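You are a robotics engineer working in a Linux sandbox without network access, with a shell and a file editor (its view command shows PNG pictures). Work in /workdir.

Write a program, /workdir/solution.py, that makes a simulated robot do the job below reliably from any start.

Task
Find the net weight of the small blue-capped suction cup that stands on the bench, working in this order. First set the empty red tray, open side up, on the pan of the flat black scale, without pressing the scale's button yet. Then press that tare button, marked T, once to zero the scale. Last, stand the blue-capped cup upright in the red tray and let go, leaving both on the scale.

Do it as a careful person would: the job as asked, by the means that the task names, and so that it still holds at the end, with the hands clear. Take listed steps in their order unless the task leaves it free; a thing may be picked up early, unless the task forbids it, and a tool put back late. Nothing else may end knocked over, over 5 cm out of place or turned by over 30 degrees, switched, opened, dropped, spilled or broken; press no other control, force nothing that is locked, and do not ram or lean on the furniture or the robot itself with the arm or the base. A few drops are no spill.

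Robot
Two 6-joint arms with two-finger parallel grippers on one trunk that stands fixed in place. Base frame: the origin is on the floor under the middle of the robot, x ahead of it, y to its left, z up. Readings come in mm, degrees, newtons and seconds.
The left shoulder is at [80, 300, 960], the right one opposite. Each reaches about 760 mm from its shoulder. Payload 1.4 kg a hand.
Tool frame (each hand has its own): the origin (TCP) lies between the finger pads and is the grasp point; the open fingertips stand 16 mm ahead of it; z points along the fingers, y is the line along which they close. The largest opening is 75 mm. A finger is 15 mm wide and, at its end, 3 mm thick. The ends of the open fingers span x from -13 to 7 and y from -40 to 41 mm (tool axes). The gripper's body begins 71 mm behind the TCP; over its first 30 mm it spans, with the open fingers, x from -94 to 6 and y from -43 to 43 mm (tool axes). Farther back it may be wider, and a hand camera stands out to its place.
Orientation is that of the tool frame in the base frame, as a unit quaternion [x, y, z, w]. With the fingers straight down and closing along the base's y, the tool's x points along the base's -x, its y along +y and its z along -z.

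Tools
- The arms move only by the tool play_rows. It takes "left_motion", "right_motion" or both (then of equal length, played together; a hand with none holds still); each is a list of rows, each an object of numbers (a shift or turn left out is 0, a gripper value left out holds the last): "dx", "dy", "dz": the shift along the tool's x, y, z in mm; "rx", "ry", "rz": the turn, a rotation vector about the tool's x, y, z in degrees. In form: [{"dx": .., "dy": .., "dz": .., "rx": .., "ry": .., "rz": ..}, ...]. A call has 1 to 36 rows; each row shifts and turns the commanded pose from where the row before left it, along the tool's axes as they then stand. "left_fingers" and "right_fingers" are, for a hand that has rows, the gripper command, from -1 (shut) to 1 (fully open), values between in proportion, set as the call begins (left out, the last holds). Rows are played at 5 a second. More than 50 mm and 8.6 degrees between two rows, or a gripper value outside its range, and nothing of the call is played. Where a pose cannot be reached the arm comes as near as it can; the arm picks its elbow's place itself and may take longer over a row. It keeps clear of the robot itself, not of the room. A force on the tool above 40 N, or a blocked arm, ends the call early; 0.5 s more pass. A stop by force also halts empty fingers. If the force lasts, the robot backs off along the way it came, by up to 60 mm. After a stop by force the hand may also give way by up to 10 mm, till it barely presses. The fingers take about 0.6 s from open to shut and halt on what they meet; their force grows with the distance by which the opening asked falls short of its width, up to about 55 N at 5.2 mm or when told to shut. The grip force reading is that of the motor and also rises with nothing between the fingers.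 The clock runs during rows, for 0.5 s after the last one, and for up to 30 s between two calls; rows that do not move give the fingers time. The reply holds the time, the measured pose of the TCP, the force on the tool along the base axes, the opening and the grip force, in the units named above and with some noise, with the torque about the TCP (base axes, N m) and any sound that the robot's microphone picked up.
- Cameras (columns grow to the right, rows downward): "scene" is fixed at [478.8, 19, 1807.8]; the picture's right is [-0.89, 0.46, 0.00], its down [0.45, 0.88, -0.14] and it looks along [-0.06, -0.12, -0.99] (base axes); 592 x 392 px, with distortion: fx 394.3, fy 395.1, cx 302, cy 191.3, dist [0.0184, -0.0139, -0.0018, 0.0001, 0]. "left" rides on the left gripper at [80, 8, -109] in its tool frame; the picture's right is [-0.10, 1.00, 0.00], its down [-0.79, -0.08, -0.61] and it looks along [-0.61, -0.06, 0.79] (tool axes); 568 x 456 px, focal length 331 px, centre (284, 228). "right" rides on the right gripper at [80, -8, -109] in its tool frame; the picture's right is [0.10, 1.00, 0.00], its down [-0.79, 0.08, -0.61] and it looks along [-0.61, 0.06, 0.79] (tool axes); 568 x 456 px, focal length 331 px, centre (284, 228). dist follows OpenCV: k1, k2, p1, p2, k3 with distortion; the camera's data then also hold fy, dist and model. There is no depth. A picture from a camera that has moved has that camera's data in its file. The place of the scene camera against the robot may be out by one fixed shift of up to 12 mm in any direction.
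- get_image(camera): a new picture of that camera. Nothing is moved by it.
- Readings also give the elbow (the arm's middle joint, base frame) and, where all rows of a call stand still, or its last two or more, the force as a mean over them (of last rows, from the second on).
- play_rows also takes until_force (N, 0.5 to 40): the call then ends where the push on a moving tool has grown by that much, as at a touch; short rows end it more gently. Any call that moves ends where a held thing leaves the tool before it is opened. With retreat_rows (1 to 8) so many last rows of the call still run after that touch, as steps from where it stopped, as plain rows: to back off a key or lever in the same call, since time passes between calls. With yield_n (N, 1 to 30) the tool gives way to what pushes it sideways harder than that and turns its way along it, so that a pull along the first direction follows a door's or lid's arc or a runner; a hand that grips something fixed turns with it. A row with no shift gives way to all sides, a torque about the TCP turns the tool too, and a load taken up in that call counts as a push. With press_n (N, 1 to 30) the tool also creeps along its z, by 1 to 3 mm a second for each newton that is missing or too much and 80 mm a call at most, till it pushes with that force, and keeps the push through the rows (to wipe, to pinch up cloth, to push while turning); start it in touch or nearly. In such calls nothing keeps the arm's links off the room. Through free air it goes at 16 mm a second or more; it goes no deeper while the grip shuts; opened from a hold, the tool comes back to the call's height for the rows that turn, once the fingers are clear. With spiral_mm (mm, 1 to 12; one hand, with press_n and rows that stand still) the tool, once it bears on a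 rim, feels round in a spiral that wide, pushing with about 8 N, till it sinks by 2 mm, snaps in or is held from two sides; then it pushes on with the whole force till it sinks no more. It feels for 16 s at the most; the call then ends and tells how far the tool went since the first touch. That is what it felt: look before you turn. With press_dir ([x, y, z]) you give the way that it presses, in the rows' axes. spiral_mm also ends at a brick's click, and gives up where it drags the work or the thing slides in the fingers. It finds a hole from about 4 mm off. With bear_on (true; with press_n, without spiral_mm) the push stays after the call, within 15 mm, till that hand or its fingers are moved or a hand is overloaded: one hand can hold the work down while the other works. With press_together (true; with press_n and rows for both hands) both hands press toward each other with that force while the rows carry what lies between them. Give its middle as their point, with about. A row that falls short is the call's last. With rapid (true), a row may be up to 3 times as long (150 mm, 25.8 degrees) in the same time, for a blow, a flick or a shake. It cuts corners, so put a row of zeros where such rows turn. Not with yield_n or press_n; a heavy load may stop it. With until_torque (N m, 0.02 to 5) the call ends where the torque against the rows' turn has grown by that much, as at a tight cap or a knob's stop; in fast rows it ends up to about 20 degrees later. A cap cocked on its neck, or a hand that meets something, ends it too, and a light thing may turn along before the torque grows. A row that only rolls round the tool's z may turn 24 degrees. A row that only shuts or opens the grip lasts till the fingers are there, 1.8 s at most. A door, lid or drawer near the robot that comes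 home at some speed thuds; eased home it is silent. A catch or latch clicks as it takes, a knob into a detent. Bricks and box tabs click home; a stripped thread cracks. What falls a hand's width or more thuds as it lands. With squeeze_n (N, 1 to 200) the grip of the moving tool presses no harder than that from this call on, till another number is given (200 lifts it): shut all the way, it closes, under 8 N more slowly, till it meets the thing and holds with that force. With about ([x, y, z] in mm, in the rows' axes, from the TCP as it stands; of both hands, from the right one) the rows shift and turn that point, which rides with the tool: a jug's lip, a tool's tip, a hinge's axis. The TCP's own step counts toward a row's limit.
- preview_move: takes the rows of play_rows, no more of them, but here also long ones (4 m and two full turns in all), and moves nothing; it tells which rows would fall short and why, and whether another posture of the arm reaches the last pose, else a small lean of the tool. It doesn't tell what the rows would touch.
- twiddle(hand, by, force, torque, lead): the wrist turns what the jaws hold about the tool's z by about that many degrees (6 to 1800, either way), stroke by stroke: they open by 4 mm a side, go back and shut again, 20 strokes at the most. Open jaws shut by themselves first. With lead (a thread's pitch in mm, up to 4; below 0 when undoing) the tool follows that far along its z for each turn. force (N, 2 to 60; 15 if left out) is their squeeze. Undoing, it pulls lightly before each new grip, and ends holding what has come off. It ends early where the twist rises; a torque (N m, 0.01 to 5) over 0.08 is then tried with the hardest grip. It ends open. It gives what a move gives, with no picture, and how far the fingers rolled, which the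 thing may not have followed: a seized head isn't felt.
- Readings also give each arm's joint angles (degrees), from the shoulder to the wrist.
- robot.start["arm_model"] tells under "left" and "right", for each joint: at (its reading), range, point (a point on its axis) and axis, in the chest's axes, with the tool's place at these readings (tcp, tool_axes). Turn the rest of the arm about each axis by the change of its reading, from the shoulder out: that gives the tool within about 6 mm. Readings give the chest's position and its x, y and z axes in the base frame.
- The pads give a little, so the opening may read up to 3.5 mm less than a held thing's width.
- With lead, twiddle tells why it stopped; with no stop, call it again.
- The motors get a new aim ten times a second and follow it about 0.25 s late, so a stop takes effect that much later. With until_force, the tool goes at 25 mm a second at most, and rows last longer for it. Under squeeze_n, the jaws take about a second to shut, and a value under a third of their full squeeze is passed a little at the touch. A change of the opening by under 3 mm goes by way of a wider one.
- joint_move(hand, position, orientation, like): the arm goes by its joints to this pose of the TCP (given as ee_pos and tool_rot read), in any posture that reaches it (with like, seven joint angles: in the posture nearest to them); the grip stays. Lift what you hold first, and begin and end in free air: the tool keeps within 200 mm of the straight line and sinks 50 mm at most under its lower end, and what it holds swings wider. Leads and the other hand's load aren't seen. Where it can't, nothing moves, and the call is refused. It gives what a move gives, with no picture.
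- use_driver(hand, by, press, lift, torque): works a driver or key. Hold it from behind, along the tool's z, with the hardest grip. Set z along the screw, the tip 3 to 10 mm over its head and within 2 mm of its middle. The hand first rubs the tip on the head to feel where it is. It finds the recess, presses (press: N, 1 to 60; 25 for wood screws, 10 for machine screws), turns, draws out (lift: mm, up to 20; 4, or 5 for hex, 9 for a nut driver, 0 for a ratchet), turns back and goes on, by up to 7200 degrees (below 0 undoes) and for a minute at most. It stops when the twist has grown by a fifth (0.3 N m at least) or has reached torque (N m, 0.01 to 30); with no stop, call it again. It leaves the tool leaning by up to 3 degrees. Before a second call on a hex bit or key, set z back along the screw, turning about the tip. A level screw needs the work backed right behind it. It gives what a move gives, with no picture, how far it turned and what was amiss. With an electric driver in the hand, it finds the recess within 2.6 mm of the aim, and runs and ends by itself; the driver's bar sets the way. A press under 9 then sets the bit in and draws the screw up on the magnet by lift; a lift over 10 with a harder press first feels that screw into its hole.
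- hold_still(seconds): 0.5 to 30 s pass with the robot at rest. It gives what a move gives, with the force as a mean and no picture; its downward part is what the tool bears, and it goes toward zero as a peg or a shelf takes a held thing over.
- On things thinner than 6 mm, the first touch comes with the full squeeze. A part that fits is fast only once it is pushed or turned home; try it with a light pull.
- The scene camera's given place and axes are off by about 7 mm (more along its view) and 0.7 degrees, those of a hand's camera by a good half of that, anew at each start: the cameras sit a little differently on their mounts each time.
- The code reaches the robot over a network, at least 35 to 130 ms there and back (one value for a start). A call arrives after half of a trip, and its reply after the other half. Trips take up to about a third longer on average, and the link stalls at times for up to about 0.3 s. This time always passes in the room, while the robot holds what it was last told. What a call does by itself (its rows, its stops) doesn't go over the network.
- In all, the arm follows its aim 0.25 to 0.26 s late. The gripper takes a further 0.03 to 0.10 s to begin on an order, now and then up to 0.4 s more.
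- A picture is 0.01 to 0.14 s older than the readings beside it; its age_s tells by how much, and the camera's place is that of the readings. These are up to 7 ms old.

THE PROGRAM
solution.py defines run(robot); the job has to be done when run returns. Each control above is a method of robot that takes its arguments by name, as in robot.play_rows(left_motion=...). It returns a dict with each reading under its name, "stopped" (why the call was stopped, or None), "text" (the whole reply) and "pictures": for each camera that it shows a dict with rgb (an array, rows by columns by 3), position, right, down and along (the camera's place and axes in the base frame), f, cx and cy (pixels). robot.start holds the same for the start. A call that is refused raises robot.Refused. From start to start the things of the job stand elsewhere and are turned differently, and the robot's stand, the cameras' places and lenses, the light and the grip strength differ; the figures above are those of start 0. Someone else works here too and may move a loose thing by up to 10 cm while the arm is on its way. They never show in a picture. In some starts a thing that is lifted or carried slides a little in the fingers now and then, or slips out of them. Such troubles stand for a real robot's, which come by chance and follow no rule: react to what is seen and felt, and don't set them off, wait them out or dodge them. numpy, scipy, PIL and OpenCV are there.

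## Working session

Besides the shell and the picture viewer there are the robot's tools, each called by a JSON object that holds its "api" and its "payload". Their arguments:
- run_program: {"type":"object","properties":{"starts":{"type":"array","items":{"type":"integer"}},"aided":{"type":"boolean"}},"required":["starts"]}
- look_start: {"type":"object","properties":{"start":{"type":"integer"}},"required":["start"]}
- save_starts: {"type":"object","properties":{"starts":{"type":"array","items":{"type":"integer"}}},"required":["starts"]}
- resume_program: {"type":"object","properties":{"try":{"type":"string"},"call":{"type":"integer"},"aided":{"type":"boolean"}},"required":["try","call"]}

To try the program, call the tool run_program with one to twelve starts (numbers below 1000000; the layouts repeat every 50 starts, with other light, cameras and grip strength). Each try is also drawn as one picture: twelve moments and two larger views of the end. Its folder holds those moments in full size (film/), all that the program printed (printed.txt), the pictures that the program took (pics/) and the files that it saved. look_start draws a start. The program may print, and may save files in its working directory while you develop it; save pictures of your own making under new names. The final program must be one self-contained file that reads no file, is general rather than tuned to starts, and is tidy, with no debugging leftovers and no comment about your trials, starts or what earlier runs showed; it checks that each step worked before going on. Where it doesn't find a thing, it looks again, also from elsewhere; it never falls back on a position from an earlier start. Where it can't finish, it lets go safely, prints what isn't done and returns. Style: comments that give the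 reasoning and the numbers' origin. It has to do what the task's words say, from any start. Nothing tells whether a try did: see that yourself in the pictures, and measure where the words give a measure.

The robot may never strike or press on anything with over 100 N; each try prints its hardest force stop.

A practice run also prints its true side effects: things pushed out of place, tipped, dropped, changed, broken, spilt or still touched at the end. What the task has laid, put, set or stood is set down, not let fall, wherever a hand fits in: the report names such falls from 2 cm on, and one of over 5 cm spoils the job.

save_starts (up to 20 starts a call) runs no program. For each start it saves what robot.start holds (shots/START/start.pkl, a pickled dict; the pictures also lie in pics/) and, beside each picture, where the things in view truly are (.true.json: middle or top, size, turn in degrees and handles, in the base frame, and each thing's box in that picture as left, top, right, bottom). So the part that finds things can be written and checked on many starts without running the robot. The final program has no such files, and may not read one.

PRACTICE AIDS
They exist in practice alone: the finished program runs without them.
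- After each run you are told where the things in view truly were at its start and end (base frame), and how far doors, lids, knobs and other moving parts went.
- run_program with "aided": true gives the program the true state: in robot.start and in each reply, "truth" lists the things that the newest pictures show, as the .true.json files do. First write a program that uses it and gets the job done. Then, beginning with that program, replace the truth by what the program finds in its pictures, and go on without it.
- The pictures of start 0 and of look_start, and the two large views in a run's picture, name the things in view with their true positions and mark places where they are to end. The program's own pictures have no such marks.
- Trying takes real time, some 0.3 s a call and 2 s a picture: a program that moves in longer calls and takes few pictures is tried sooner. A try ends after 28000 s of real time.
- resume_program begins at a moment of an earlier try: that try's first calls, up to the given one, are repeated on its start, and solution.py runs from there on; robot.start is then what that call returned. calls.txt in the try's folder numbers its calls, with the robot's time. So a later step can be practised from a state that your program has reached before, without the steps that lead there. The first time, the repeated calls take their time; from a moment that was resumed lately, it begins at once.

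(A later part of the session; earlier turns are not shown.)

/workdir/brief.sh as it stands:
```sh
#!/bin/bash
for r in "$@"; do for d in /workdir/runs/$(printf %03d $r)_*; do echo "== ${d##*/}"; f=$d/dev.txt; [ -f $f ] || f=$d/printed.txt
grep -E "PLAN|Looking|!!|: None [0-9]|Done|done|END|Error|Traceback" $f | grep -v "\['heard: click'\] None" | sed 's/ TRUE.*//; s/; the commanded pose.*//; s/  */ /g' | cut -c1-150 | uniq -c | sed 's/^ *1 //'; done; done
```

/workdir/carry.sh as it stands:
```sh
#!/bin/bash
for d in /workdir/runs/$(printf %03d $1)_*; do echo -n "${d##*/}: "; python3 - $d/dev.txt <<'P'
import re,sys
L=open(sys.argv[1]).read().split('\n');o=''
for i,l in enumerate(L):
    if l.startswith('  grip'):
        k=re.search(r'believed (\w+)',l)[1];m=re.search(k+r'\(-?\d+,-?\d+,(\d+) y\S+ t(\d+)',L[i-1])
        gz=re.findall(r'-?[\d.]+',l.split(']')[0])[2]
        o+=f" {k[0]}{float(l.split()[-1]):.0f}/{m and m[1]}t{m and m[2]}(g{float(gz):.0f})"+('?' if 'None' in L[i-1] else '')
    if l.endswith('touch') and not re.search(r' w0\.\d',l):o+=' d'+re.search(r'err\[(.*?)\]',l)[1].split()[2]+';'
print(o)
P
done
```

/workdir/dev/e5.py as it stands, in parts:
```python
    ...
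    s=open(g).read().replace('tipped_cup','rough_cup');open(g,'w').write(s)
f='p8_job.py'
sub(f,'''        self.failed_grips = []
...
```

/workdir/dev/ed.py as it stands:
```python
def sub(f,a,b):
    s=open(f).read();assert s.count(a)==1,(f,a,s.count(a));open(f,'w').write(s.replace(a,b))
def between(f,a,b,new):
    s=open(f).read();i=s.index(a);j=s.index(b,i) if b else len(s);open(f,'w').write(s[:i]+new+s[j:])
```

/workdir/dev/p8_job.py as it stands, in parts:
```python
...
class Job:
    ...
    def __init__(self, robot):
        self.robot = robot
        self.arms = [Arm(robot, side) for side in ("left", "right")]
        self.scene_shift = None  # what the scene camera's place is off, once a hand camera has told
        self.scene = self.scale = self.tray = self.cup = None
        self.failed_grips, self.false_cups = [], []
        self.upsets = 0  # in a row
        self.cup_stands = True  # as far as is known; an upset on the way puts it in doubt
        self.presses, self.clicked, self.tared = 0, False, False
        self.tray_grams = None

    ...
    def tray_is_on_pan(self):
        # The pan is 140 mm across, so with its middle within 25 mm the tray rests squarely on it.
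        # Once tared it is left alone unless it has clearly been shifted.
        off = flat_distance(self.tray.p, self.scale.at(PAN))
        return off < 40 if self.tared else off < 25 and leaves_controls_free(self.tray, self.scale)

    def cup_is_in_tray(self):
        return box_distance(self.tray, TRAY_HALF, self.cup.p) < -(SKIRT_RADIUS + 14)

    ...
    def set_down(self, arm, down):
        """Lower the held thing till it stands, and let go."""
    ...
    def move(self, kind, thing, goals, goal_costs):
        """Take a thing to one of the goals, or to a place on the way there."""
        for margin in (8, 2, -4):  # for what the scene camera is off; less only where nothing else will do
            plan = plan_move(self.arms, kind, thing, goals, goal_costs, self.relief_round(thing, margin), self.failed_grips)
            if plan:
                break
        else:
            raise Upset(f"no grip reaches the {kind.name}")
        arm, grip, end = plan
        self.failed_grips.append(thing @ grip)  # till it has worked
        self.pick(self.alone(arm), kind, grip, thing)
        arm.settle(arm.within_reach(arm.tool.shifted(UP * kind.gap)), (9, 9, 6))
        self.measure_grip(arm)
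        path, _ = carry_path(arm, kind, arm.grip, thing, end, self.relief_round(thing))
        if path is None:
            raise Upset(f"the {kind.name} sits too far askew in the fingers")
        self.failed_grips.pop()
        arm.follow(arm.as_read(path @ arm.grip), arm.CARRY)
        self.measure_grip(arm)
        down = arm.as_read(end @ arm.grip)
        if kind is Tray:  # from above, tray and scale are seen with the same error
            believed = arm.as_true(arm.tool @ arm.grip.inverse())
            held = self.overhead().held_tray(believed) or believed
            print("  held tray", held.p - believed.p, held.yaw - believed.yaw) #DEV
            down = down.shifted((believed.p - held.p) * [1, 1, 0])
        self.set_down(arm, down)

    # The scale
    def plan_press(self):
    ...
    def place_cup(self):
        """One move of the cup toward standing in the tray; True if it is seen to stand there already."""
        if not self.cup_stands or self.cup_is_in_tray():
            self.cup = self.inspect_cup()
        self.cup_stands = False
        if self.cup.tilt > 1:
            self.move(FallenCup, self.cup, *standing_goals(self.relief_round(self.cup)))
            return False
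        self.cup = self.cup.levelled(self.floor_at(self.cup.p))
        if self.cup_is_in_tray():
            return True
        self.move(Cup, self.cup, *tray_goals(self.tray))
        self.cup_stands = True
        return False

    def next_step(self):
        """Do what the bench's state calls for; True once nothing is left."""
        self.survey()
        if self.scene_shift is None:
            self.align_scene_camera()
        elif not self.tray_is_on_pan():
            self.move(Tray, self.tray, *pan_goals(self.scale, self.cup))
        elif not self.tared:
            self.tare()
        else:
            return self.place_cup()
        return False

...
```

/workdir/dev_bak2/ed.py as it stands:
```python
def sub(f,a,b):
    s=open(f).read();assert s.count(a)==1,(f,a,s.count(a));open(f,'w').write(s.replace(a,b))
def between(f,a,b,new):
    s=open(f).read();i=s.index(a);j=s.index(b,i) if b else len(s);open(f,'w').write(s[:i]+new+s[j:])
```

```bash
cd /workdir; ./brief.sh 14 | cut -c1-110
```

```text
== 014_start32
END mode scale
PLAN tray right grip [ 0. 96.5 24. ] yaw0.0 tilt40.7 end [ 598.6 -191.1 838. ] yaw1.7 tilt0.0 1.5s
PLAN cup right grip [ 0. 0. 23.] yaw45.0 tilt40.0 end [ 596.5 -194.7 842. ] yaw-28.1 tilt0.0 0.8s
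Looking again: the cup is not where it was seen before.
PLAN cup right grip [ 0. 0. 23.] yaw30.0 tilt40.0 end [ 596.5 -194.7 842. ] yaw-13.1 tilt0.0 1.0s
Done. The cup's net weight is 16 g.
END calls 125 time 201.6
== 014_start33
END mode tray
      4  [7] close_tray: None 0.0s
      4  [9] close_tray: None 0.0s
 [13] close_tray: None 0.0s
 [15] close_tray: None 0.0s
PLAN tray right grip [ 0. 96.5 24. ] yaw0.0 tilt26.2 end [ 547.1 -246.6 838. ] yaw-0.4 tilt0.0 2.7s
      4  [50] close_tray: None 0.0s
      4  [53] close_tray: None 0.0s
PLAN cup right grip [ 0. 0. 23.] yaw45.0 tilt20.0 end [ 545.4 -242.5 842. ] yaw-30.1 tilt0.0 2.4s
Done. The cup's net weight is 16 g.
END calls 108 time 185.7
== 014_start34
END mode cup
PLAN tray right grip [ -0. -96.5 24. ] yaw-0.0 tilt40.7 end [ 550.7 -169.4 838. ] yaw0.0 tilt0.0 1.9s
PLAN cup left grip [ 0. 0. 23.] yaw0.0 tilt20.0 end [480. 0. 820.] yaw-30.0 tilt0.0 1.0s
PLAN cup right grip [ 0. 0. 23.] yaw30.0 tilt20.0 end [ 553.4 -169.5 842. ] yaw-15.0 tilt0.0 2.2s
Done. The cup's net weight is 16 g.
END calls 153 time 250.3
== 014_start35
END mode dropt0.55
PLAN tray right grip [ -0. -96.5 24. ] yaw-0.0 tilt31.0 end [ 494.7 -343.9 838. ] yaw0.3 tilt0.0 3.0s
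 !! 25 [] stopped in row 11 (right hand): the held thing left the tool
Looking again: stopped in row 11 (right hand): the held thing left the tool
PLAN tray right grip [ -0. -96.5 24. ] yaw-0.0 tilt21.5 end [ 494.7 -344. 838. ] yaw0.3 tilt0.0 2.9s
PLAN cup right grip [ 0. 0. 23.] yaw45.0 tilt40.0 end [ 493.8 -346.5 842. ] yaw-44.3 tilt0.0 1.8s
Done. The cup's net weight is 16 g.
END calls 105 time 179.1
== 014_start36
END mode dropc0.6
PLAN tray left grip [66.5 0. 24. ] yaw-90.0 tilt31.0 end [600. 50. 820.] yaw90.0 tilt0.0 1.3s
PLAN tray right grip [ 0. 96.5 24. ] yaw0.0 tilt31.0 end [ 556.8 -158.1 838. ] yaw5.6 tilt0.0 2.2s
 !! 47 [] stopped in row 1 (right hand): the held thing left the tool
Looking again: stopped in row 1 (right hand): the held thing left the tool
PLAN tray right grip [ 0. 96.5 24. ] yaw0.0 tilt35.8 end [ 556.8 -158.1 838. ] yaw0.7 tilt0.0 2.2s
PLAN cup right grip [ 0. 0. 23.] yaw45.0 tilt25.0 end [ 556.4 -161.3 842. ] yaw-29.2 tilt0.0 2.0s
Looking again: DROPPED.
PLAN cup right grip [ 0. 0. 23.] yaw60.0 tilt25.0 end [ 556.7 -162.1 842. ] yaw-44.1 tilt0.0 2.3s
Done. The cup's net weight is 16 g.
END calls 140 time 249.9
== 014_start37
END mode dropc0.8
PLAN tray left grip [ 0. 96.5 24. ] yaw180.0 tilt31.0 end [525. 110. 820.] yaw165.0 tilt0.0 2.8s
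PLAN tray right grip [ 0. 96.5 24. ] yaw180.0 tilt26.2 end [ 559.7 -120.6 838. ] yaw179.9 tilt0.0 1.9s
PLAN cup right grip [ 0. 0. 23.] yaw45.0 tilt40.0 end [ 559.9 -118.6 842. ] yaw-29.4 tilt0.0 1.4s
Looking again: DROPPED.
Done. The cup's net weight is 16 g.
END calls 94 time 168.5
```

```bash
cd /workdir; sed 's/  */ /g' runs/014_start35/dev.txt | sed -n '/!! 25/,/held tray/p' | cut -c1-250; ./carry.sh 14; cd dev; cat > e6.py <<'E'
from ed import *
f='p8_job.py'
sub(f,'''        self.cup_stands = True  #''','''        self.dropped = None  # a thing that has slipped is set down again, even if it fell into its place
        self.cup_stands = True  #''')
sub(f,'''        for margin in (8, 2, -4):''','''        self.dropped = None
        for margin in (8, 2, -4):''')
sub(f,'''        self.failed_grips.pop()
''','''        self.failed_grips.pop()
        self.dropped = kind  # till it has been set down
''')
sub(f,'''        self.set_down(arm, down)
''','''        self.set_down(arm, down)
        self.dropped = None
''')
sub(f,'''        if self.cup_is_in_tray():
            return True''','''        if self.cup_is_in_tray() and not self.dropped:
            return True''')
sub(f,"        elif not self.tray_is_on_pan():","        elif self.dropped is Tray or not self.tray_is_on_pan():")
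E
python3 e6.py; cd ..; python3 mksab.py 38:dropt0.96 39:dropt0.45 1:dropc0.72 2:dropc0.5 5:dropc0.85 12:dropc0.65 13:dropt0.7 22:dropc0.68
```

```text
 !! 25 [] stopped in row 11 (right hand): the held thing left the tool; the commanded pose is now the measured one
 [25] t41.5 r to [ 546.4 -273.1 893.4] yaw9.4 tilt32.5 err[13.2 38.6 6.4] F[-3.9, -1.0, -0.7] w0.1 lw99
Looking again: stopped in row 11 (right hand): the held thing left the tool; the commanded pose is now the measured one.
 [26] t43.1 r to [ 559.6 -234.5 940. ] yaw11.2 tilt34.0 err[ 1. 1.2 -2.7] F[0.6, -0.8, -2.3] w0.1 lw71
 [27] fingers 75.0 -> 74.9 f0.1 at [ 560.6 -233.2 940.6]
 [28] t49.0 r to [ 203.4 -504.8 1000. ] yaw-27.5 tilt10.0 err[0.8 3.6 1.6] F[2.5, -2.4, 1.8] w74.9 lw56
SURVEY [29] t49.0 scale [ 473.7 -344.1 838. ] yaw0.3 tilt0.0 (1.73) tray [545.9 -64.1 820. ] yaw11.2 tilt0.0 cup [443.8 182.1 820. ] yaw0.0 tilt0.0 shift [-13.7 9.3 -0. ] TRUE tray(554,-69,820 y-169 t0) cup(455,175,820 y4 t0) scale(480,-347,820 y-90 
PLAN tray right grip [ -0. -96.5 24. ] yaw-0.0 tilt21.5 end [ 494.7 -344. 838. ] yaw0.3 tilt0.0 2.9s
 [30] t57.1 r to [ 540.5 -179. 949.7] yaw13.2 tilt24.0 err[2.4 2.2 1.4] F[-4.1, -1.3, -2.4] w74.9 lw34
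 [31] close_tray: [561.3 -65.5 821.4] yaw12.6 tilt3.9 d[-0.5 1.2 0. ] 0.0s TRUE tray(554,-69,820 y-169 t0)
 calib right [ 0.2 -0.3 -0. -2.7 -1.8 2.3 -2.5 4.2 -0.5]
 [32] t59.1 r to [ 580.9 -158.8 884.7] yaw13.0 tilt23.5 err[0.9 0.7 0.8] F[-8.8, -2.5, -1.3] w74.9 lw17
 [33] fingers 42.0 -> 41.9 f0.0 at [ 585. -157.5 886.4]
 [34] close_tray: [556.7 -63.6 821.1] yaw12.6 tilt3.7 d[-4.6 1.8 -0.3] 0.0s TRUE tray(554,-69,820 y-169 t0)
 [35] t63.0 r to [ 576.4 -156.9 849.5] yaw12.9 tilt23.2 err[ 0.3 0.1 -3.3] F[7.5, 2.0, -0.1] w41.9 lw30
 [36] t64.2 r to [ 576.4 -156.9 849.5] yaw12.9 tilt23.2 err[-0.1 -0.1 -2.7] F[-3.0, -0.7, -1.3] w41.9 lw30
 [37] t65.5 r to [ 576.4 -156.9 849.5] yaw12.9 tilt23.2 err[ 1.4 0.8 -1.1] F[5.0, 1.3, -0.3] w41.9 lw30
 [38] close_tray: [552.7 -61.8 821.6] yaw13.0 tilt4.0 d[-3.9 1.8 0.5] 0.0s TRUE tray(554,-69,820 y-169 t0)
 [39] t66.9 r to [ 573. -155. 849.8] yaw13.4 tilt23.7 err[-0.8 0.4 -1.4] F[7.7, 1.3, -0.3] w41.9 lw35
 [40] close_tray: [552.9 -61.5 822. ] yaw13.0 tilt4.0 d[0.1 0.3 0.4] 0.0s TRUE tray(554,-69,820 y-169 t0)
 calib right [ 0.2 -0.3 -0. -2.6 -1.8 2.3 -2.4 4.5 -0.4]
 [41] fingers 0 -> 2.5 f50.6 at [ 572.2 -154.2 850.6]
 [42] t71.2 r to [ 572.2 -154.2 878.6] yaw13.5 tilt23.5 err[ 0.4 -0.2 1.2] F[-2.0, -0.8, -3.1] w2.5 lw26
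 [43] close_tray: [552.1 -59. 850.2] yaw13.0 tilt4.2 d[ 0.1 2.4 -1. ] 0.0s TRUE tray(554,-65,846 y-169 t1)
 grip [ -0.3 -99. 24.3] believed tray [542.6 -59.6 849.9] yaw11.5 tilt0.8 low 848.5
 [44] t75.8 r to [ 502. -447.9 893.2] yaw2.6 tilt22.9 err[-1.5 -1.3 -0.3] F[-5.9, 4.7, -1.7] w2.6 lw69
 [45] close_tray: [ 499. -352.9 855.8] yaw1.1 tilt5.7 d[ 1. -0.9 -6.7] 0.0s TRUE tray(502,-346,857 y180 t1)
 grip [ 1. -99.2 28.8] believed tray [ 493.3 -345.5 858.6] yaw-0.4 tilt1.5 low 856.0
 held tray [1.9 2.3 0. ] 0.49304129516096395
014_start32:  t843/838t1(g25) t869/866t1(g25) d0.5; c840/837t0(g21) c860/861t0(g23) d-0.4;
014_start33:  t844/844t1(g24) t866/865t1(g24) d0.6; c840/838t0(g22) c862/860t0(g20) d0.8;
014_start34:  t843/839t1(g24) t855/854t1(g32) d-0.1; c836/836t0(g22) c842/840t0(g22) d2.9; c843/839t1(g21) c860/858t1(g24) d1.6;
014_start35:  t847/844t1(g23) t848/846t1(g24) t856/857t1(g29) d1.2; c843/838t0(g21) c862/860t1(g20) d1.6;
014_start36:  t847/845t1(g23) t851/849t0(g22) d1.; t841/839t1(g23) t863/859t1(g26) d0.9; c842/837t0(g20) c836/834t1(g21) c862/861t1(g20) d1.6;
014_start37:  t841/837t1(g23) t846/846t1(g23) d0.4; t842/841t1(g22) t863/861t1(g20) d2.1; c837/833t1(g23)
1621 solution.py
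```

{"api": "run_program", "payload": {"starts": [38,39,1,2,5,12,13,22], "aided": true}}

```text
start 38: the program ran to its end; ended at 207 s after 106 calls; force stops 0; side effects: none; picture: runs/015_start38/film.png
truly, at the start (base frame, mm): red hold tray middle [542.0, 77.0, 834.0], turned 91.0 degrees; check scale pan top [585.0, -200.0, 838.0], turned -90.0 degrees; check scale tare button middle [481.0, -255.0, 839.0], slid to -0.0 (shut 0.0, open 2.0); blue-capped suction cup middle [632.0, 242.0, 841.0], turned -53.0 degrees; red hold tray top [542.0, 77.0, 824.0], turned 91.0 degrees; check scale middle [567.0, -200.0, 829.0], turned -90.0 degrees; spares drawer middle [562.0, -182.0, 701.0], slid to 0.0 (shut 0.0, open 340.0)
truly, at the end (base frame, mm): red hold tray middle [591.0, -202.0, 852.0], turned 10.0 degrees; check scale pan top [585.0, -200.0, 838.0], turned -90.0 degrees; check scale tare button middle [481.0, -255.0, 839.0], slid to -0.0 (shut 0.0, open 2.0); blue-capped suction cup middle [593.0, -198.0, 863.0], turned -102.0 degrees; red hold tray top [591.0, -202.0, 842.0], turned 10.0 degrees
truly, parts that move: check scale tare button slides from 0 (shut) to 2 (open) mm: -0 at the start, -0 to 2 on the way, -0 at the end; spares drawer slides from 0 (shut) to 340 (open) mm: 0 at the start, 0 to 0 on the way, 0 at the end; tool drawer slides from 0 (shut) to 340 (open) mm: 0 at the start, 0 to 0 on the way, 0 at the end; emergency stop slides from 0 (shut) to 8 (open) mm: 0 at the start, 0 to 0 on the way, 0 at the end; belt stop button slides from 0 (shut) to 4 (open) mm: -0 at the start, -0 to -0 on the way, -0 at the end; belt direction switch turns from 0 (shut) to 60 (open) degrees: 0 at the start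, 0 to 0 on the way, 0 at the end; count reset button slides from 0 (shut) to 4 (open) mm: -0 at the start, -0 to -0 on the way, -0 at the end; belt start button slides from 0 (shut) to 4 (open) mm: -0 at the start, -0 to -0 on the way, -0 at the end
END mode dropt0.96
Done. The cup's net weight is 16 g.
END calls 106 time 207.0

start 39: the program ran to its end; ended at 214 s after 114 calls; force stops 0; side effects: none; picture: runs/015_start39/film.png
truly, at the start (base frame, mm): red hold tray middle [586.0, 299.0, 834.0], turned -53.0 degrees; check scale pan top [548.0, -55.0, 838.0], turned -90.0 degrees; check scale tare button middle [444.0, -110.0, 839.0], slid to -0.0 (shut 0.0, open 2.0); blue-capped suction cup middle [393.0, 231.0, 841.0], turned 95.0 degrees; red hold tray top [586.0, 299.0, 824.0], turned -53.0 degrees; spares drawer middle [562.0, -182.0, 701.0], slid to 0.0 (shut 0.0, open 340.0); check scale middle [530.0, -55.0, 829.0], turned -90.0 degrees; tool drawer middle [562.0, -612.0, 701.0], slid to 0.0 (shut 0.0, open 340.0); weed killer sachet middle [705.0, -590.0, 823.0], turned 13.0 degrees
truly, at the end (base frame, mm): red hold tray middle [559.0, -61.0, 852.0], turned -176.0 degrees; check scale pan top [548.0, -55.0, 838.0], turned -90.0 degrees; check scale tare button middle [444.0, -110.0, 839.0], slid to -0.0 (shut 0.0, open 2.0); blue-capped suction cup middle [563.0, -58.0, 863.0], turned 39.0 degrees; red hold tray top [559.0, -61.0, 842.0], turned -176.0 degrees
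truly, parts that move: check scale tare button slides from 0 (shut) to 2 (open) mm: -0 at the start, -0 to 2 on the way, -0 at the end; spares drawer slides from 0 (shut) to 340 (open) mm: 0 at the start, 0 to 0 on the way, 0 at the end; tool drawer slides from 0 (shut) to 340 (open) mm: 0 at the start, 0 to 0 on the way, 0 at the end; emergency stop slides from 0 (shut) to 8 (open) mm: 0 at the start, 0 to 0 on the way, 0 at the end; belt stop button slides from 0 (shut) to 4 (open) mm: -0 at the start, -0 to -0 on the way, -0 at the end; belt direction switch turns from 0 (shut) to 60 (open) degrees: 0 at the start, 0 to 0 on the way, 0 at the end; belt start button slides from 0 (shut) to 4 (open) mm: -0 at the start, -0 to -0 on the way, -0 at the end
END mode dropt0.45
Done. The cup's net weight is 16 g.
END calls 114 time 214.4

start 1: the program ran to its end; ended at 238 s after 125 calls; force stops 0; side effects: none; picture: runs/015_start1/film.png
truly, at the start (base frame, mm): red hold tray middle [577.0, 143.0, 834.0], turned -80.0 degrees; check scale pan top [548.0, -75.0, 838.0], turned -90.0 degrees; check scale tare button middle [444.0, -130.0, 839.0], slid to -0.0 (shut 0.0, open 2.0); blue-capped suction cup middle [514.0, 309.0, 841.0], turned -149.0 degrees; red hold tray top [577.0, 143.0, 824.0], turned -80.0 degrees; check scale middle [530.0, -75.0, 829.0], turned -90.0 degrees; spares drawer middle [562.0, -182.0, 701.0], slid to 0.0 (shut 0.0, open 340.0)
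truly, at the end (base frame, mm): red hold tray middle [552.0, -75.0, 852.0], turned -176.0 degrees; check scale pan top [548.0, -75.0, 838.0], turned -90.0 degrees; check scale tare button middle [444.0, -130.0, 839.0], slid to -0.0 (shut 0.0, open 2.0); blue-capped suction cup middle [558.0, -77.0, 863.0], turned 56.0 degrees; red hold tray top [552.0, -75.0, 842.0], turned -176.0 degrees
truly, parts that move: check scale tare button slides from 0 (shut) to 2 (open) mm: -0 at the start, -0 to 2 on the way, -0 at the end; spares drawer slides from 0 (shut) to 340 (open) mm: 0 at the start, 0 to 0 on the way, 0 at the end; emergency stop slides from 0 (shut) to 8 (open) mm: 0 at the start, 0 to 0 on the way, 0 at the end; belt stop button slides from 0 (shut) to 4 (open) mm: -0 at the start, -0 to -0 on the way, -0 at the end; count reset button slides from 0 (shut) to 4 (open) mm: -0 at the start, -0 to -0 on the way, -0 at the end; belt start button slides from 0 (shut) to 4 (open) mm: -0 at the start, -0 to -0 on the way, -0 at the end
END mode dropc0.72
Done. The cup's net weight is 16 g.
END calls 125 time 237.9

start 2: the program ran to its end; ended at 201 s after 106 calls; force stops 0; side effects: none; picture: runs/015_start2/film.png
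truly, at the start (base frame, mm): red hold tray middle [518.0, -106.0, 834.0], turned 86.0 degrees; check scale pan top [548.0, -410.0, 838.0], turned -90.0 degrees; check scale tare button middle [444.0, -465.0, 839.0], slid to -0.0 (shut 0.0, open 2.0); blue-capped suction cup middle [469.0, 19.0, 841.0], turned -94.0 degrees; red hold tray top [518.0, -106.0, 824.0], turned 86.0 degrees; check scale middle [530.0, -410.0, 829.0], turned -90.0 degrees; spares drawer middle [562.0, -232.0, 701.0], slid to 0.0 (shut 0.0, open 340.0)
truly, at the end (base frame, mm): red hold tray middle [552.0, -410.0, 852.0], turned 5.0 degrees; check scale pan top [548.0, -410.0, 838.0], turned -90.0 degrees; check scale tare button middle [444.0, -465.0, 839.0], slid to -0.0 (shut 0.0, open 2.0); blue-capped suction cup middle [557.0, -405.0, 863.0], turned -136.0 degrees; red hold tray top [552.0, -410.0, 842.0], turned 5.0 degrees; check scale middle [530.0, -410.0, 829.0], turned -90.0 degrees
truly, parts that move: check scale tare button slides from 0 (shut) to 2 (open) mm: -0 at the start, -0 to 2 on the way, -0 at the end; spares drawer slides from 0 (shut) to 340 (open) mm: 0 at the start, 0 to 0 on the way, 0 at the end; tool drawer slides from 0 (shut) to 340 (open) mm: 0 at the start, 0 to 0 on the way, 0 at the end
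END mode dropc0.5
Done. The cup's net weight is 16 g.
END calls 106 time 200.5

start 5: the program ran to its end; ended at 228 s after 125 calls; force stops 0; side effects: none; picture: runs/015_start5/film.png
truly, at the start (base frame, mm): red hold tray middle [617.0, -139.0, 834.0], turned -146.0 degrees; check scale pan top [548.0, -376.0, 838.0], turned -90.0 degrees; check scale tare button middle [444.0, -431.0, 839.0], slid to -0.0 (shut 0.0, open 2.0); blue-capped suction cup middle [487.0, 86.0, 841.0], turned 44.0 degrees; red hold tray top [617.0, -139.0, 824.0], turned -146.0 degrees; check scale middle [530.0, -376.0, 829.0], turned -90.0 degrees; spares drawer middle [562.0, -232.0, 701.0], slid to 0.0 (shut 0.0, open 340.0)
truly, at the end (base frame, mm): red hold tray middle [550.0, -376.0, 852.0], turned 180.0 degrees; check scale pan top [548.0, -376.0, 838.0], turned -90.0 degrees; check scale tare button middle [444.0, -431.0, 839.0], slid to -0.0 (shut 0.0, open 2.0); blue-capped suction cup middle [553.0, -376.0, 863.0], turned 76.0 degrees; red hold tray top [550.0, -376.0, 842.0], turned 180.0 degrees; check scale middle [530.0, -376.0, 829.0], turned -90.0 degrees
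truly, parts that move: check scale tare button slides from 0 (shut) to 2 (open) mm: -0 at the start, -0 to 2 on the way, -0 at the end; spares drawer slides from 0 (shut) to 340 (open) mm: 0 at the start, 0 to 0 on the way, 0 at the end; tool drawer slides from 0 (shut) to 340 (open) mm: 0 at the start, 0 to 0 on the way, 0 at the end
END mode dropc0.85
Done. The cup's net weight is 16 g.
END calls 125 time 228.2

start 12: the program ran to its end; ended at 208 s after 115 calls; force stops 0; side effects: none; picture: runs/015_start12/film.png
truly, at the start (base frame, mm): red hold tray middle [639.0, -141.0, 834.0], turned -66.0 degrees; check scale pan top [548.0, -361.0, 838.0], turned -90.0 degrees; check scale tare button middle [444.0, -416.0, 839.0], slid to -0.0 (shut 0.0, open 2.0); blue-capped suction cup middle [556.0, 13.0, 841.0], turned 13.0 degrees; red hold tray top [639.0, -141.0, 824.0], turned -66.0 degrees; check scale middle [530.0, -361.0, 829.0], turned -90.0 degrees; spares drawer middle [562.0, -182.0, 701.0], slid to 0.0 (shut 0.0, open 340.0)
truly, at the end (base frame, mm): red hold tray middle [553.0, -353.0, 852.0], turned 3.0 degrees; check scale pan top [548.0, -361.0, 838.0], turned -90.0 degrees; check scale tare button middle [444.0, -416.0, 839.0], slid to -0.0 (shut 0.0, open 2.0); blue-capped suction cup middle [558.0, -355.0, 863.0], turned -177.0 degrees; red hold tray top [553.0, -353.0, 842.0], turned 3.0 degrees; check scale middle [530.0, -361.0, 829.0], turned -90.0 degrees
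truly, parts that move: check scale tare button slides from 0 (shut) to 2 (open) mm: -0 at the start, -0 to 2 on the way, -0 at the end; spares drawer slides from 0 (shut) to 340 (open) mm: 0 at the start, 0 to 0 on the way, 0 at the end; tool drawer slides from 0 (shut) to 340 (open) mm: 0 at the start, 0 to 0 on the way, 0 at the end
END mode dropc0.65
Done. The cup's net weight is 16 g.
END calls 115 time 208.0

start 13: the program ran to its end; ended at 214 s after 112 calls; force stops 0; side effects: none; picture: runs/015_start13/film.png
truly, at the start (base frame, mm): red hold tray middle [623.0, 89.0, 834.0], turned -94.0 degrees; check scale pan top [548.0, -116.0, 838.0], turned -90.0 degrees; check scale tare button middle [444.0, -171.0, 839.0], slid to -0.0 (shut 0.0, open 2.0); blue-capped suction cup middle [419.0, 277.0, 841.0], turned -5.0 degrees; red hold tray top [623.0, 89.0, 824.0], turned -94.0 degrees; check scale middle [530.0, -116.0, 829.0], turned -90.0 degrees; spares drawer middle [562.0, -182.0, 701.0], slid to 0.0 (shut 0.0, open 340.0)
truly, at the end (base frame, mm): red hold tray middle [554.0, -120.0, 852.0], turned -170.0 degrees; check scale pan top [548.0, -116.0, 838.0], turned -90.0 degrees; check scale tare button middle [444.0, -171.0, 839.0], slid to -0.0 (shut 0.0, open 2.0); blue-capped suction cup middle [553.0, -94.0, 863.0], turned -44.0 degrees; red hold tray top [554.0, -120.0, 842.0], turned -170.0 degrees
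truly, parts that move: check scale tare button slides from 0 (shut) to 2 (open) mm: -0 at the start, -0 to 2 on the way, -0 at the end; spares drawer slides from 0 (shut) to 340 (open) mm: 0 at the start, 0 to 0 on the way, 0 at the end; emergency stop slides from 0 (shut) to 8 (open) mm: 0 at the start, 0 to 0 on the way, 0 at the end
END mode dropt0.7
Done. The cup's net weight is 16 g.
END calls 112 time 213.5

start 22: the program ran to its end; ended at 195 s after 100 calls; force stops 0; side effects: none; picture: runs/015_start22/film.png
truly, at the start (base frame, mm): red hold tray middle [476.0, 259.0, 834.0], turned 91.0 degrees; check scale pan top [548.0, 9.0, 838.0], turned -90.0 degrees; check scale tare button middle [444.0, -46.0, 839.0], slid to -0.0 (shut 0.0, open 2.0); blue-capped suction cup middle [449.0, 468.0, 841.0], turned -11.0 degrees; red hold tray top [476.0, 259.0, 824.0], turned 91.0 degrees; spares drawer middle [562.0, -132.0, 701.0], slid to 0.0 (shut 0.0, open 340.0); check scale middle [530.0, 9.0, 829.0], turned -90.0 degrees; tool drawer middle [562.0, -562.0, 701.0], slid to 0.0 (shut 0.0, open 340.0); weed killer sachet middle [705.0, -540.0, 823.0], turned 13.0 degrees
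truly, at the end (base frame, mm): red hold tray middle [553.0, 7.0, 852.0], turned 5.0 degrees; check scale pan top [548.0, 9.0, 838.0], turned -90.0 degrees; check scale tare button middle [444.0, -46.0, 839.0], slid to -0.0 (shut 0.0, open 2.0); blue-capped suction cup middle [559.0, 4.0, 863.0], turned -60.0 degrees; red hold tray top [553.0, 7.0, 842.0], turned 5.0 degrees
truly, parts that move: check scale tare button slides from 0 (shut) to 2 (open) mm: -0 at the start, -0 to 2 on the way, -0 at the end; spares drawer slides from 0 (shut) to 340 (open) mm: 0 at the start, 0 to 0 on the way, 0 at the end; tool drawer slides from 0 (shut) to 340 (open) mm: 0 at the start, 0 to 0 on the way, 0 at the end; emergency stop slides from 0 (shut) to 8 (open) mm: 0 at the start, 0 to 0 on the way, 0 at the end; belt stop button slides from 0 (shut) to 4 (open) mm: -0 at the start, -0 to -0 on the way, -0 at the end; count reset button slides from 0 (shut) to 4 (open) mm: -0 at the start, -0 to -0 on the way, -0 at the end
END mode dropc0.68
Done. The cup's net weight is 16 g.
END calls 100 time 194.7
```

```bash
cd /workdir; ./brief.sh 15 | grep -vE "^Done|^END calls" | sed 's/grip \[[^]]*\]//' | cut -c1-100
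```

```text
== 015_start1
END mode dropc0.72
PLAN tray left  yaw-90.0 tilt35.8 end [541.6 -70.2 838. ] yaw4.8 tilt0.0 1.1s
PLAN cup left  yaw0.0 tilt40.0 end [541.4 -68.7 842. ] yaw-40.7 tilt0.0 1.0s
Looking again: DROPPED.
PLAN cup left  yaw0.0 tilt65.0 end [546.9 161.1 823.1] yaw-20.0 tilt10.0 0.5s
 [84] rough_cup: None 0.0s
PLAN cup left  yaw-15.0 tilt40.0 end [541.4 -68.8 842. ] yaw-25.7 tilt0.0 1.4s
== 015_start12
END mode dropc0.65
PLAN tray right  yaw180.0 tilt26.2 end [ 554.8 -363.3 838. ] yaw-179.9 tilt0.0 3.0s
PLAN cup right  yaw30.0 tilt35.0 end [ 556.4 -356.9 842. ] yaw-28.8 tilt0.0 2.3s
Looking again: DROPPED.
PLAN cup right  yaw60.0 tilt30.0 end [ 556.4 -356.9 842. ] yaw-58.8 tilt0.0 2.4s
 [75] rough_cup: None 0.0s
 [75] close_cup: None 0.0s
Looking again: the hand camera does not find the cup.
PLAN cup right  yaw15.0 tilt35.0 end [ 556.4 -356.9 842. ] yaw-13.8 tilt0.0 3.1s
 [93] rough_cup: None 0.0s
 [93] close_cup: None 0.0s
== 015_start13
END mode dropt0.7
PLAN tray right  yaw0.0 tilt40.7 end [ 546.5 -114. 838. ] yaw5.5 tilt0.0 3.5s
Looking again: DROPPED.
PLAN tray right  yaw0.0 tilt31.0 end [ 546.1 -114.7 838. ] yaw10.5 tilt0.0 2.3s
PLAN cup left  yaw0.0 tilt40.0 end [539.5 -85.6 842. ] yaw-34.3 tilt0.0 1.3s
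Looking again: the cup is not where it was seen before.
PLAN cup left  yaw0.0 tilt40.0 end [539.5 -85.6 842. ] yaw-34.3 tilt0.0 1.3s
== 015_start2
END mode dropc0.5
PLAN tray right  yaw0.0 tilt21.5 end [ 551.7 -404.6 838. ] yaw0.7 tilt0.0 6.9s
Looking again: the tray is not where it was seen before.
PLAN tray right  yaw-90.0 tilt21.5 end [ 551.7 -404.5 838. ] yaw5.7 tilt0.0 6.4s
PLAN cup right  yaw30.0 tilt20.0 end [ 551.5 -404.2 842. ] yaw-39.2 tilt0.0 2.3s
Looking again: DROPPED.
PLAN cup right  yaw15.0 tilt20.0 end [ 551.5 -404.3 842. ] yaw-24.2 tilt0.0 2.9s
== 015_start22
END mode dropc0.68
PLAN tray left  yaw-90.0 tilt21.5 end [545. 9.8 838. ] yaw5.0 tilt0.0 1.5s
PLAN cup left  yaw15.0 tilt30.0 end [546. 9. 842.] yaw-40.9 tilt0.0 0.9s
Looking again: DROPPED.
PLAN cup left  yaw-15.0 tilt30.0 end [546. 9. 842.] yaw-10.9 tilt0.0 1.7s
== 015_start38
END mode dropt0.96
PLAN tray right  yaw0.0 tilt31.0 end [ 589.2 -199.6 838. ] yaw10.2 tilt0.0 1.9s
Looking again: the tray is not where it was seen before.
PLAN tray right  yaw0.0 tilt31.0 end [ 589.2 -199.5 838. ] yaw10.2 tilt0.0 1.7s
PLAN cup left  yaw0.0 tilt30.0 end [520. -25. 820.] yaw-30.0 tilt0.0 1.0s
PLAN cup right  yaw30.0 tilt25.0 end [ 590.2 -201.3 842. ] yaw-19.3 tilt0.0 2.3s
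== 015_start39
END mode dropt0.45
PLAN tray left  yaw-90.0 tilt40.7 end [550.3 -49.7 838. ] yaw4.9 tilt0.0 1.8s
Looking again: DROPPED.
PLAN tray left  yaw-90.0 tilt31.0 end [550.3 -49.7 838. ] yaw4.9 tilt0.0 2.1s
 !! 45 [] stopped in row 10 (left hand): the held thing left the tool
Looking again: stopped in row 10 (left hand): the held thing left the tool
PLAN tray left  yaw-90.0 tilt31.0 end [550.3 -50.1 838. ] yaw4.4 tilt0.0 2.2s
PLAN cup left  yaw15.0 tilt40.0 end [550.7 -53.2 842. ] yaw-55.9 tilt0.0 0.9s
== 015_start5
END mode dropc0.85
PLAN tray right  yaw0.0 tilt31.0 end [ 549.4 -375.1 838. ] yaw-0.4 tilt0.0 3.4s
PLAN cup right  yaw45.0 tilt35.0 end [ 547.4 -375.8 842. ] yaw-45.6 tilt0.0 2.2s
Looking again: DROPPED.
PLAN cup right  yaw0.0 tilt75.0 end [ 543.9 -162.2 826.2] yaw20.0 tilt20.0 1.2s
 [84] rough_cup: None 0.0s
PLAN cup right  yaw15.0 tilt20.0 end [ 547.3 -375.6 842. ] yaw-15.6 tilt0.0 3.0s
```

```bash
cd /workdir && cat mk.sh && wc -l dev/p*.py && ls && ls runs 2>/dev/null | tail -20
```

```text
#!/bin/bash
cd /workdir
if [ "$1" = final ]; then cat dev/p[0-9]_*.py | grep -v '#DEV' > solution.py
else cat dev/p[0-9]_*.py dev/tail.py $1 > solution.py; fi
python3 -c "exec(open('solution.py').read())" && wc -l solution.py
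  178 dev/p1_base.py
  176 dev/p2_vision.py
   61 dev/p3_handcam.py
  111 dev/p4_scene.py
  158 dev/p5_close.py
  230 dev/p6_arm.py
  252 dev/p7_plan.py
  346 dev/p8_job.py
   47 dev/probe1.py
   51 dev/probe2.py
   33 dev/probelib.py
 1643 total
brief.sh
carry.sh
dev
dev.txt
dev_bak2
mk.sh
mkres.sh
mksab.py
pics
runs
shots
solution.py
start0
summ.py
010_start27
010_start30
010_start31
011_start30
012_start18
013_start18
014_start32
014_start33
014_start34
014_start35
014_start36
014_start37
015_start1
015_start12
015_start13
015_start2
015_start22
015_start38
015_start39
015_start5
```

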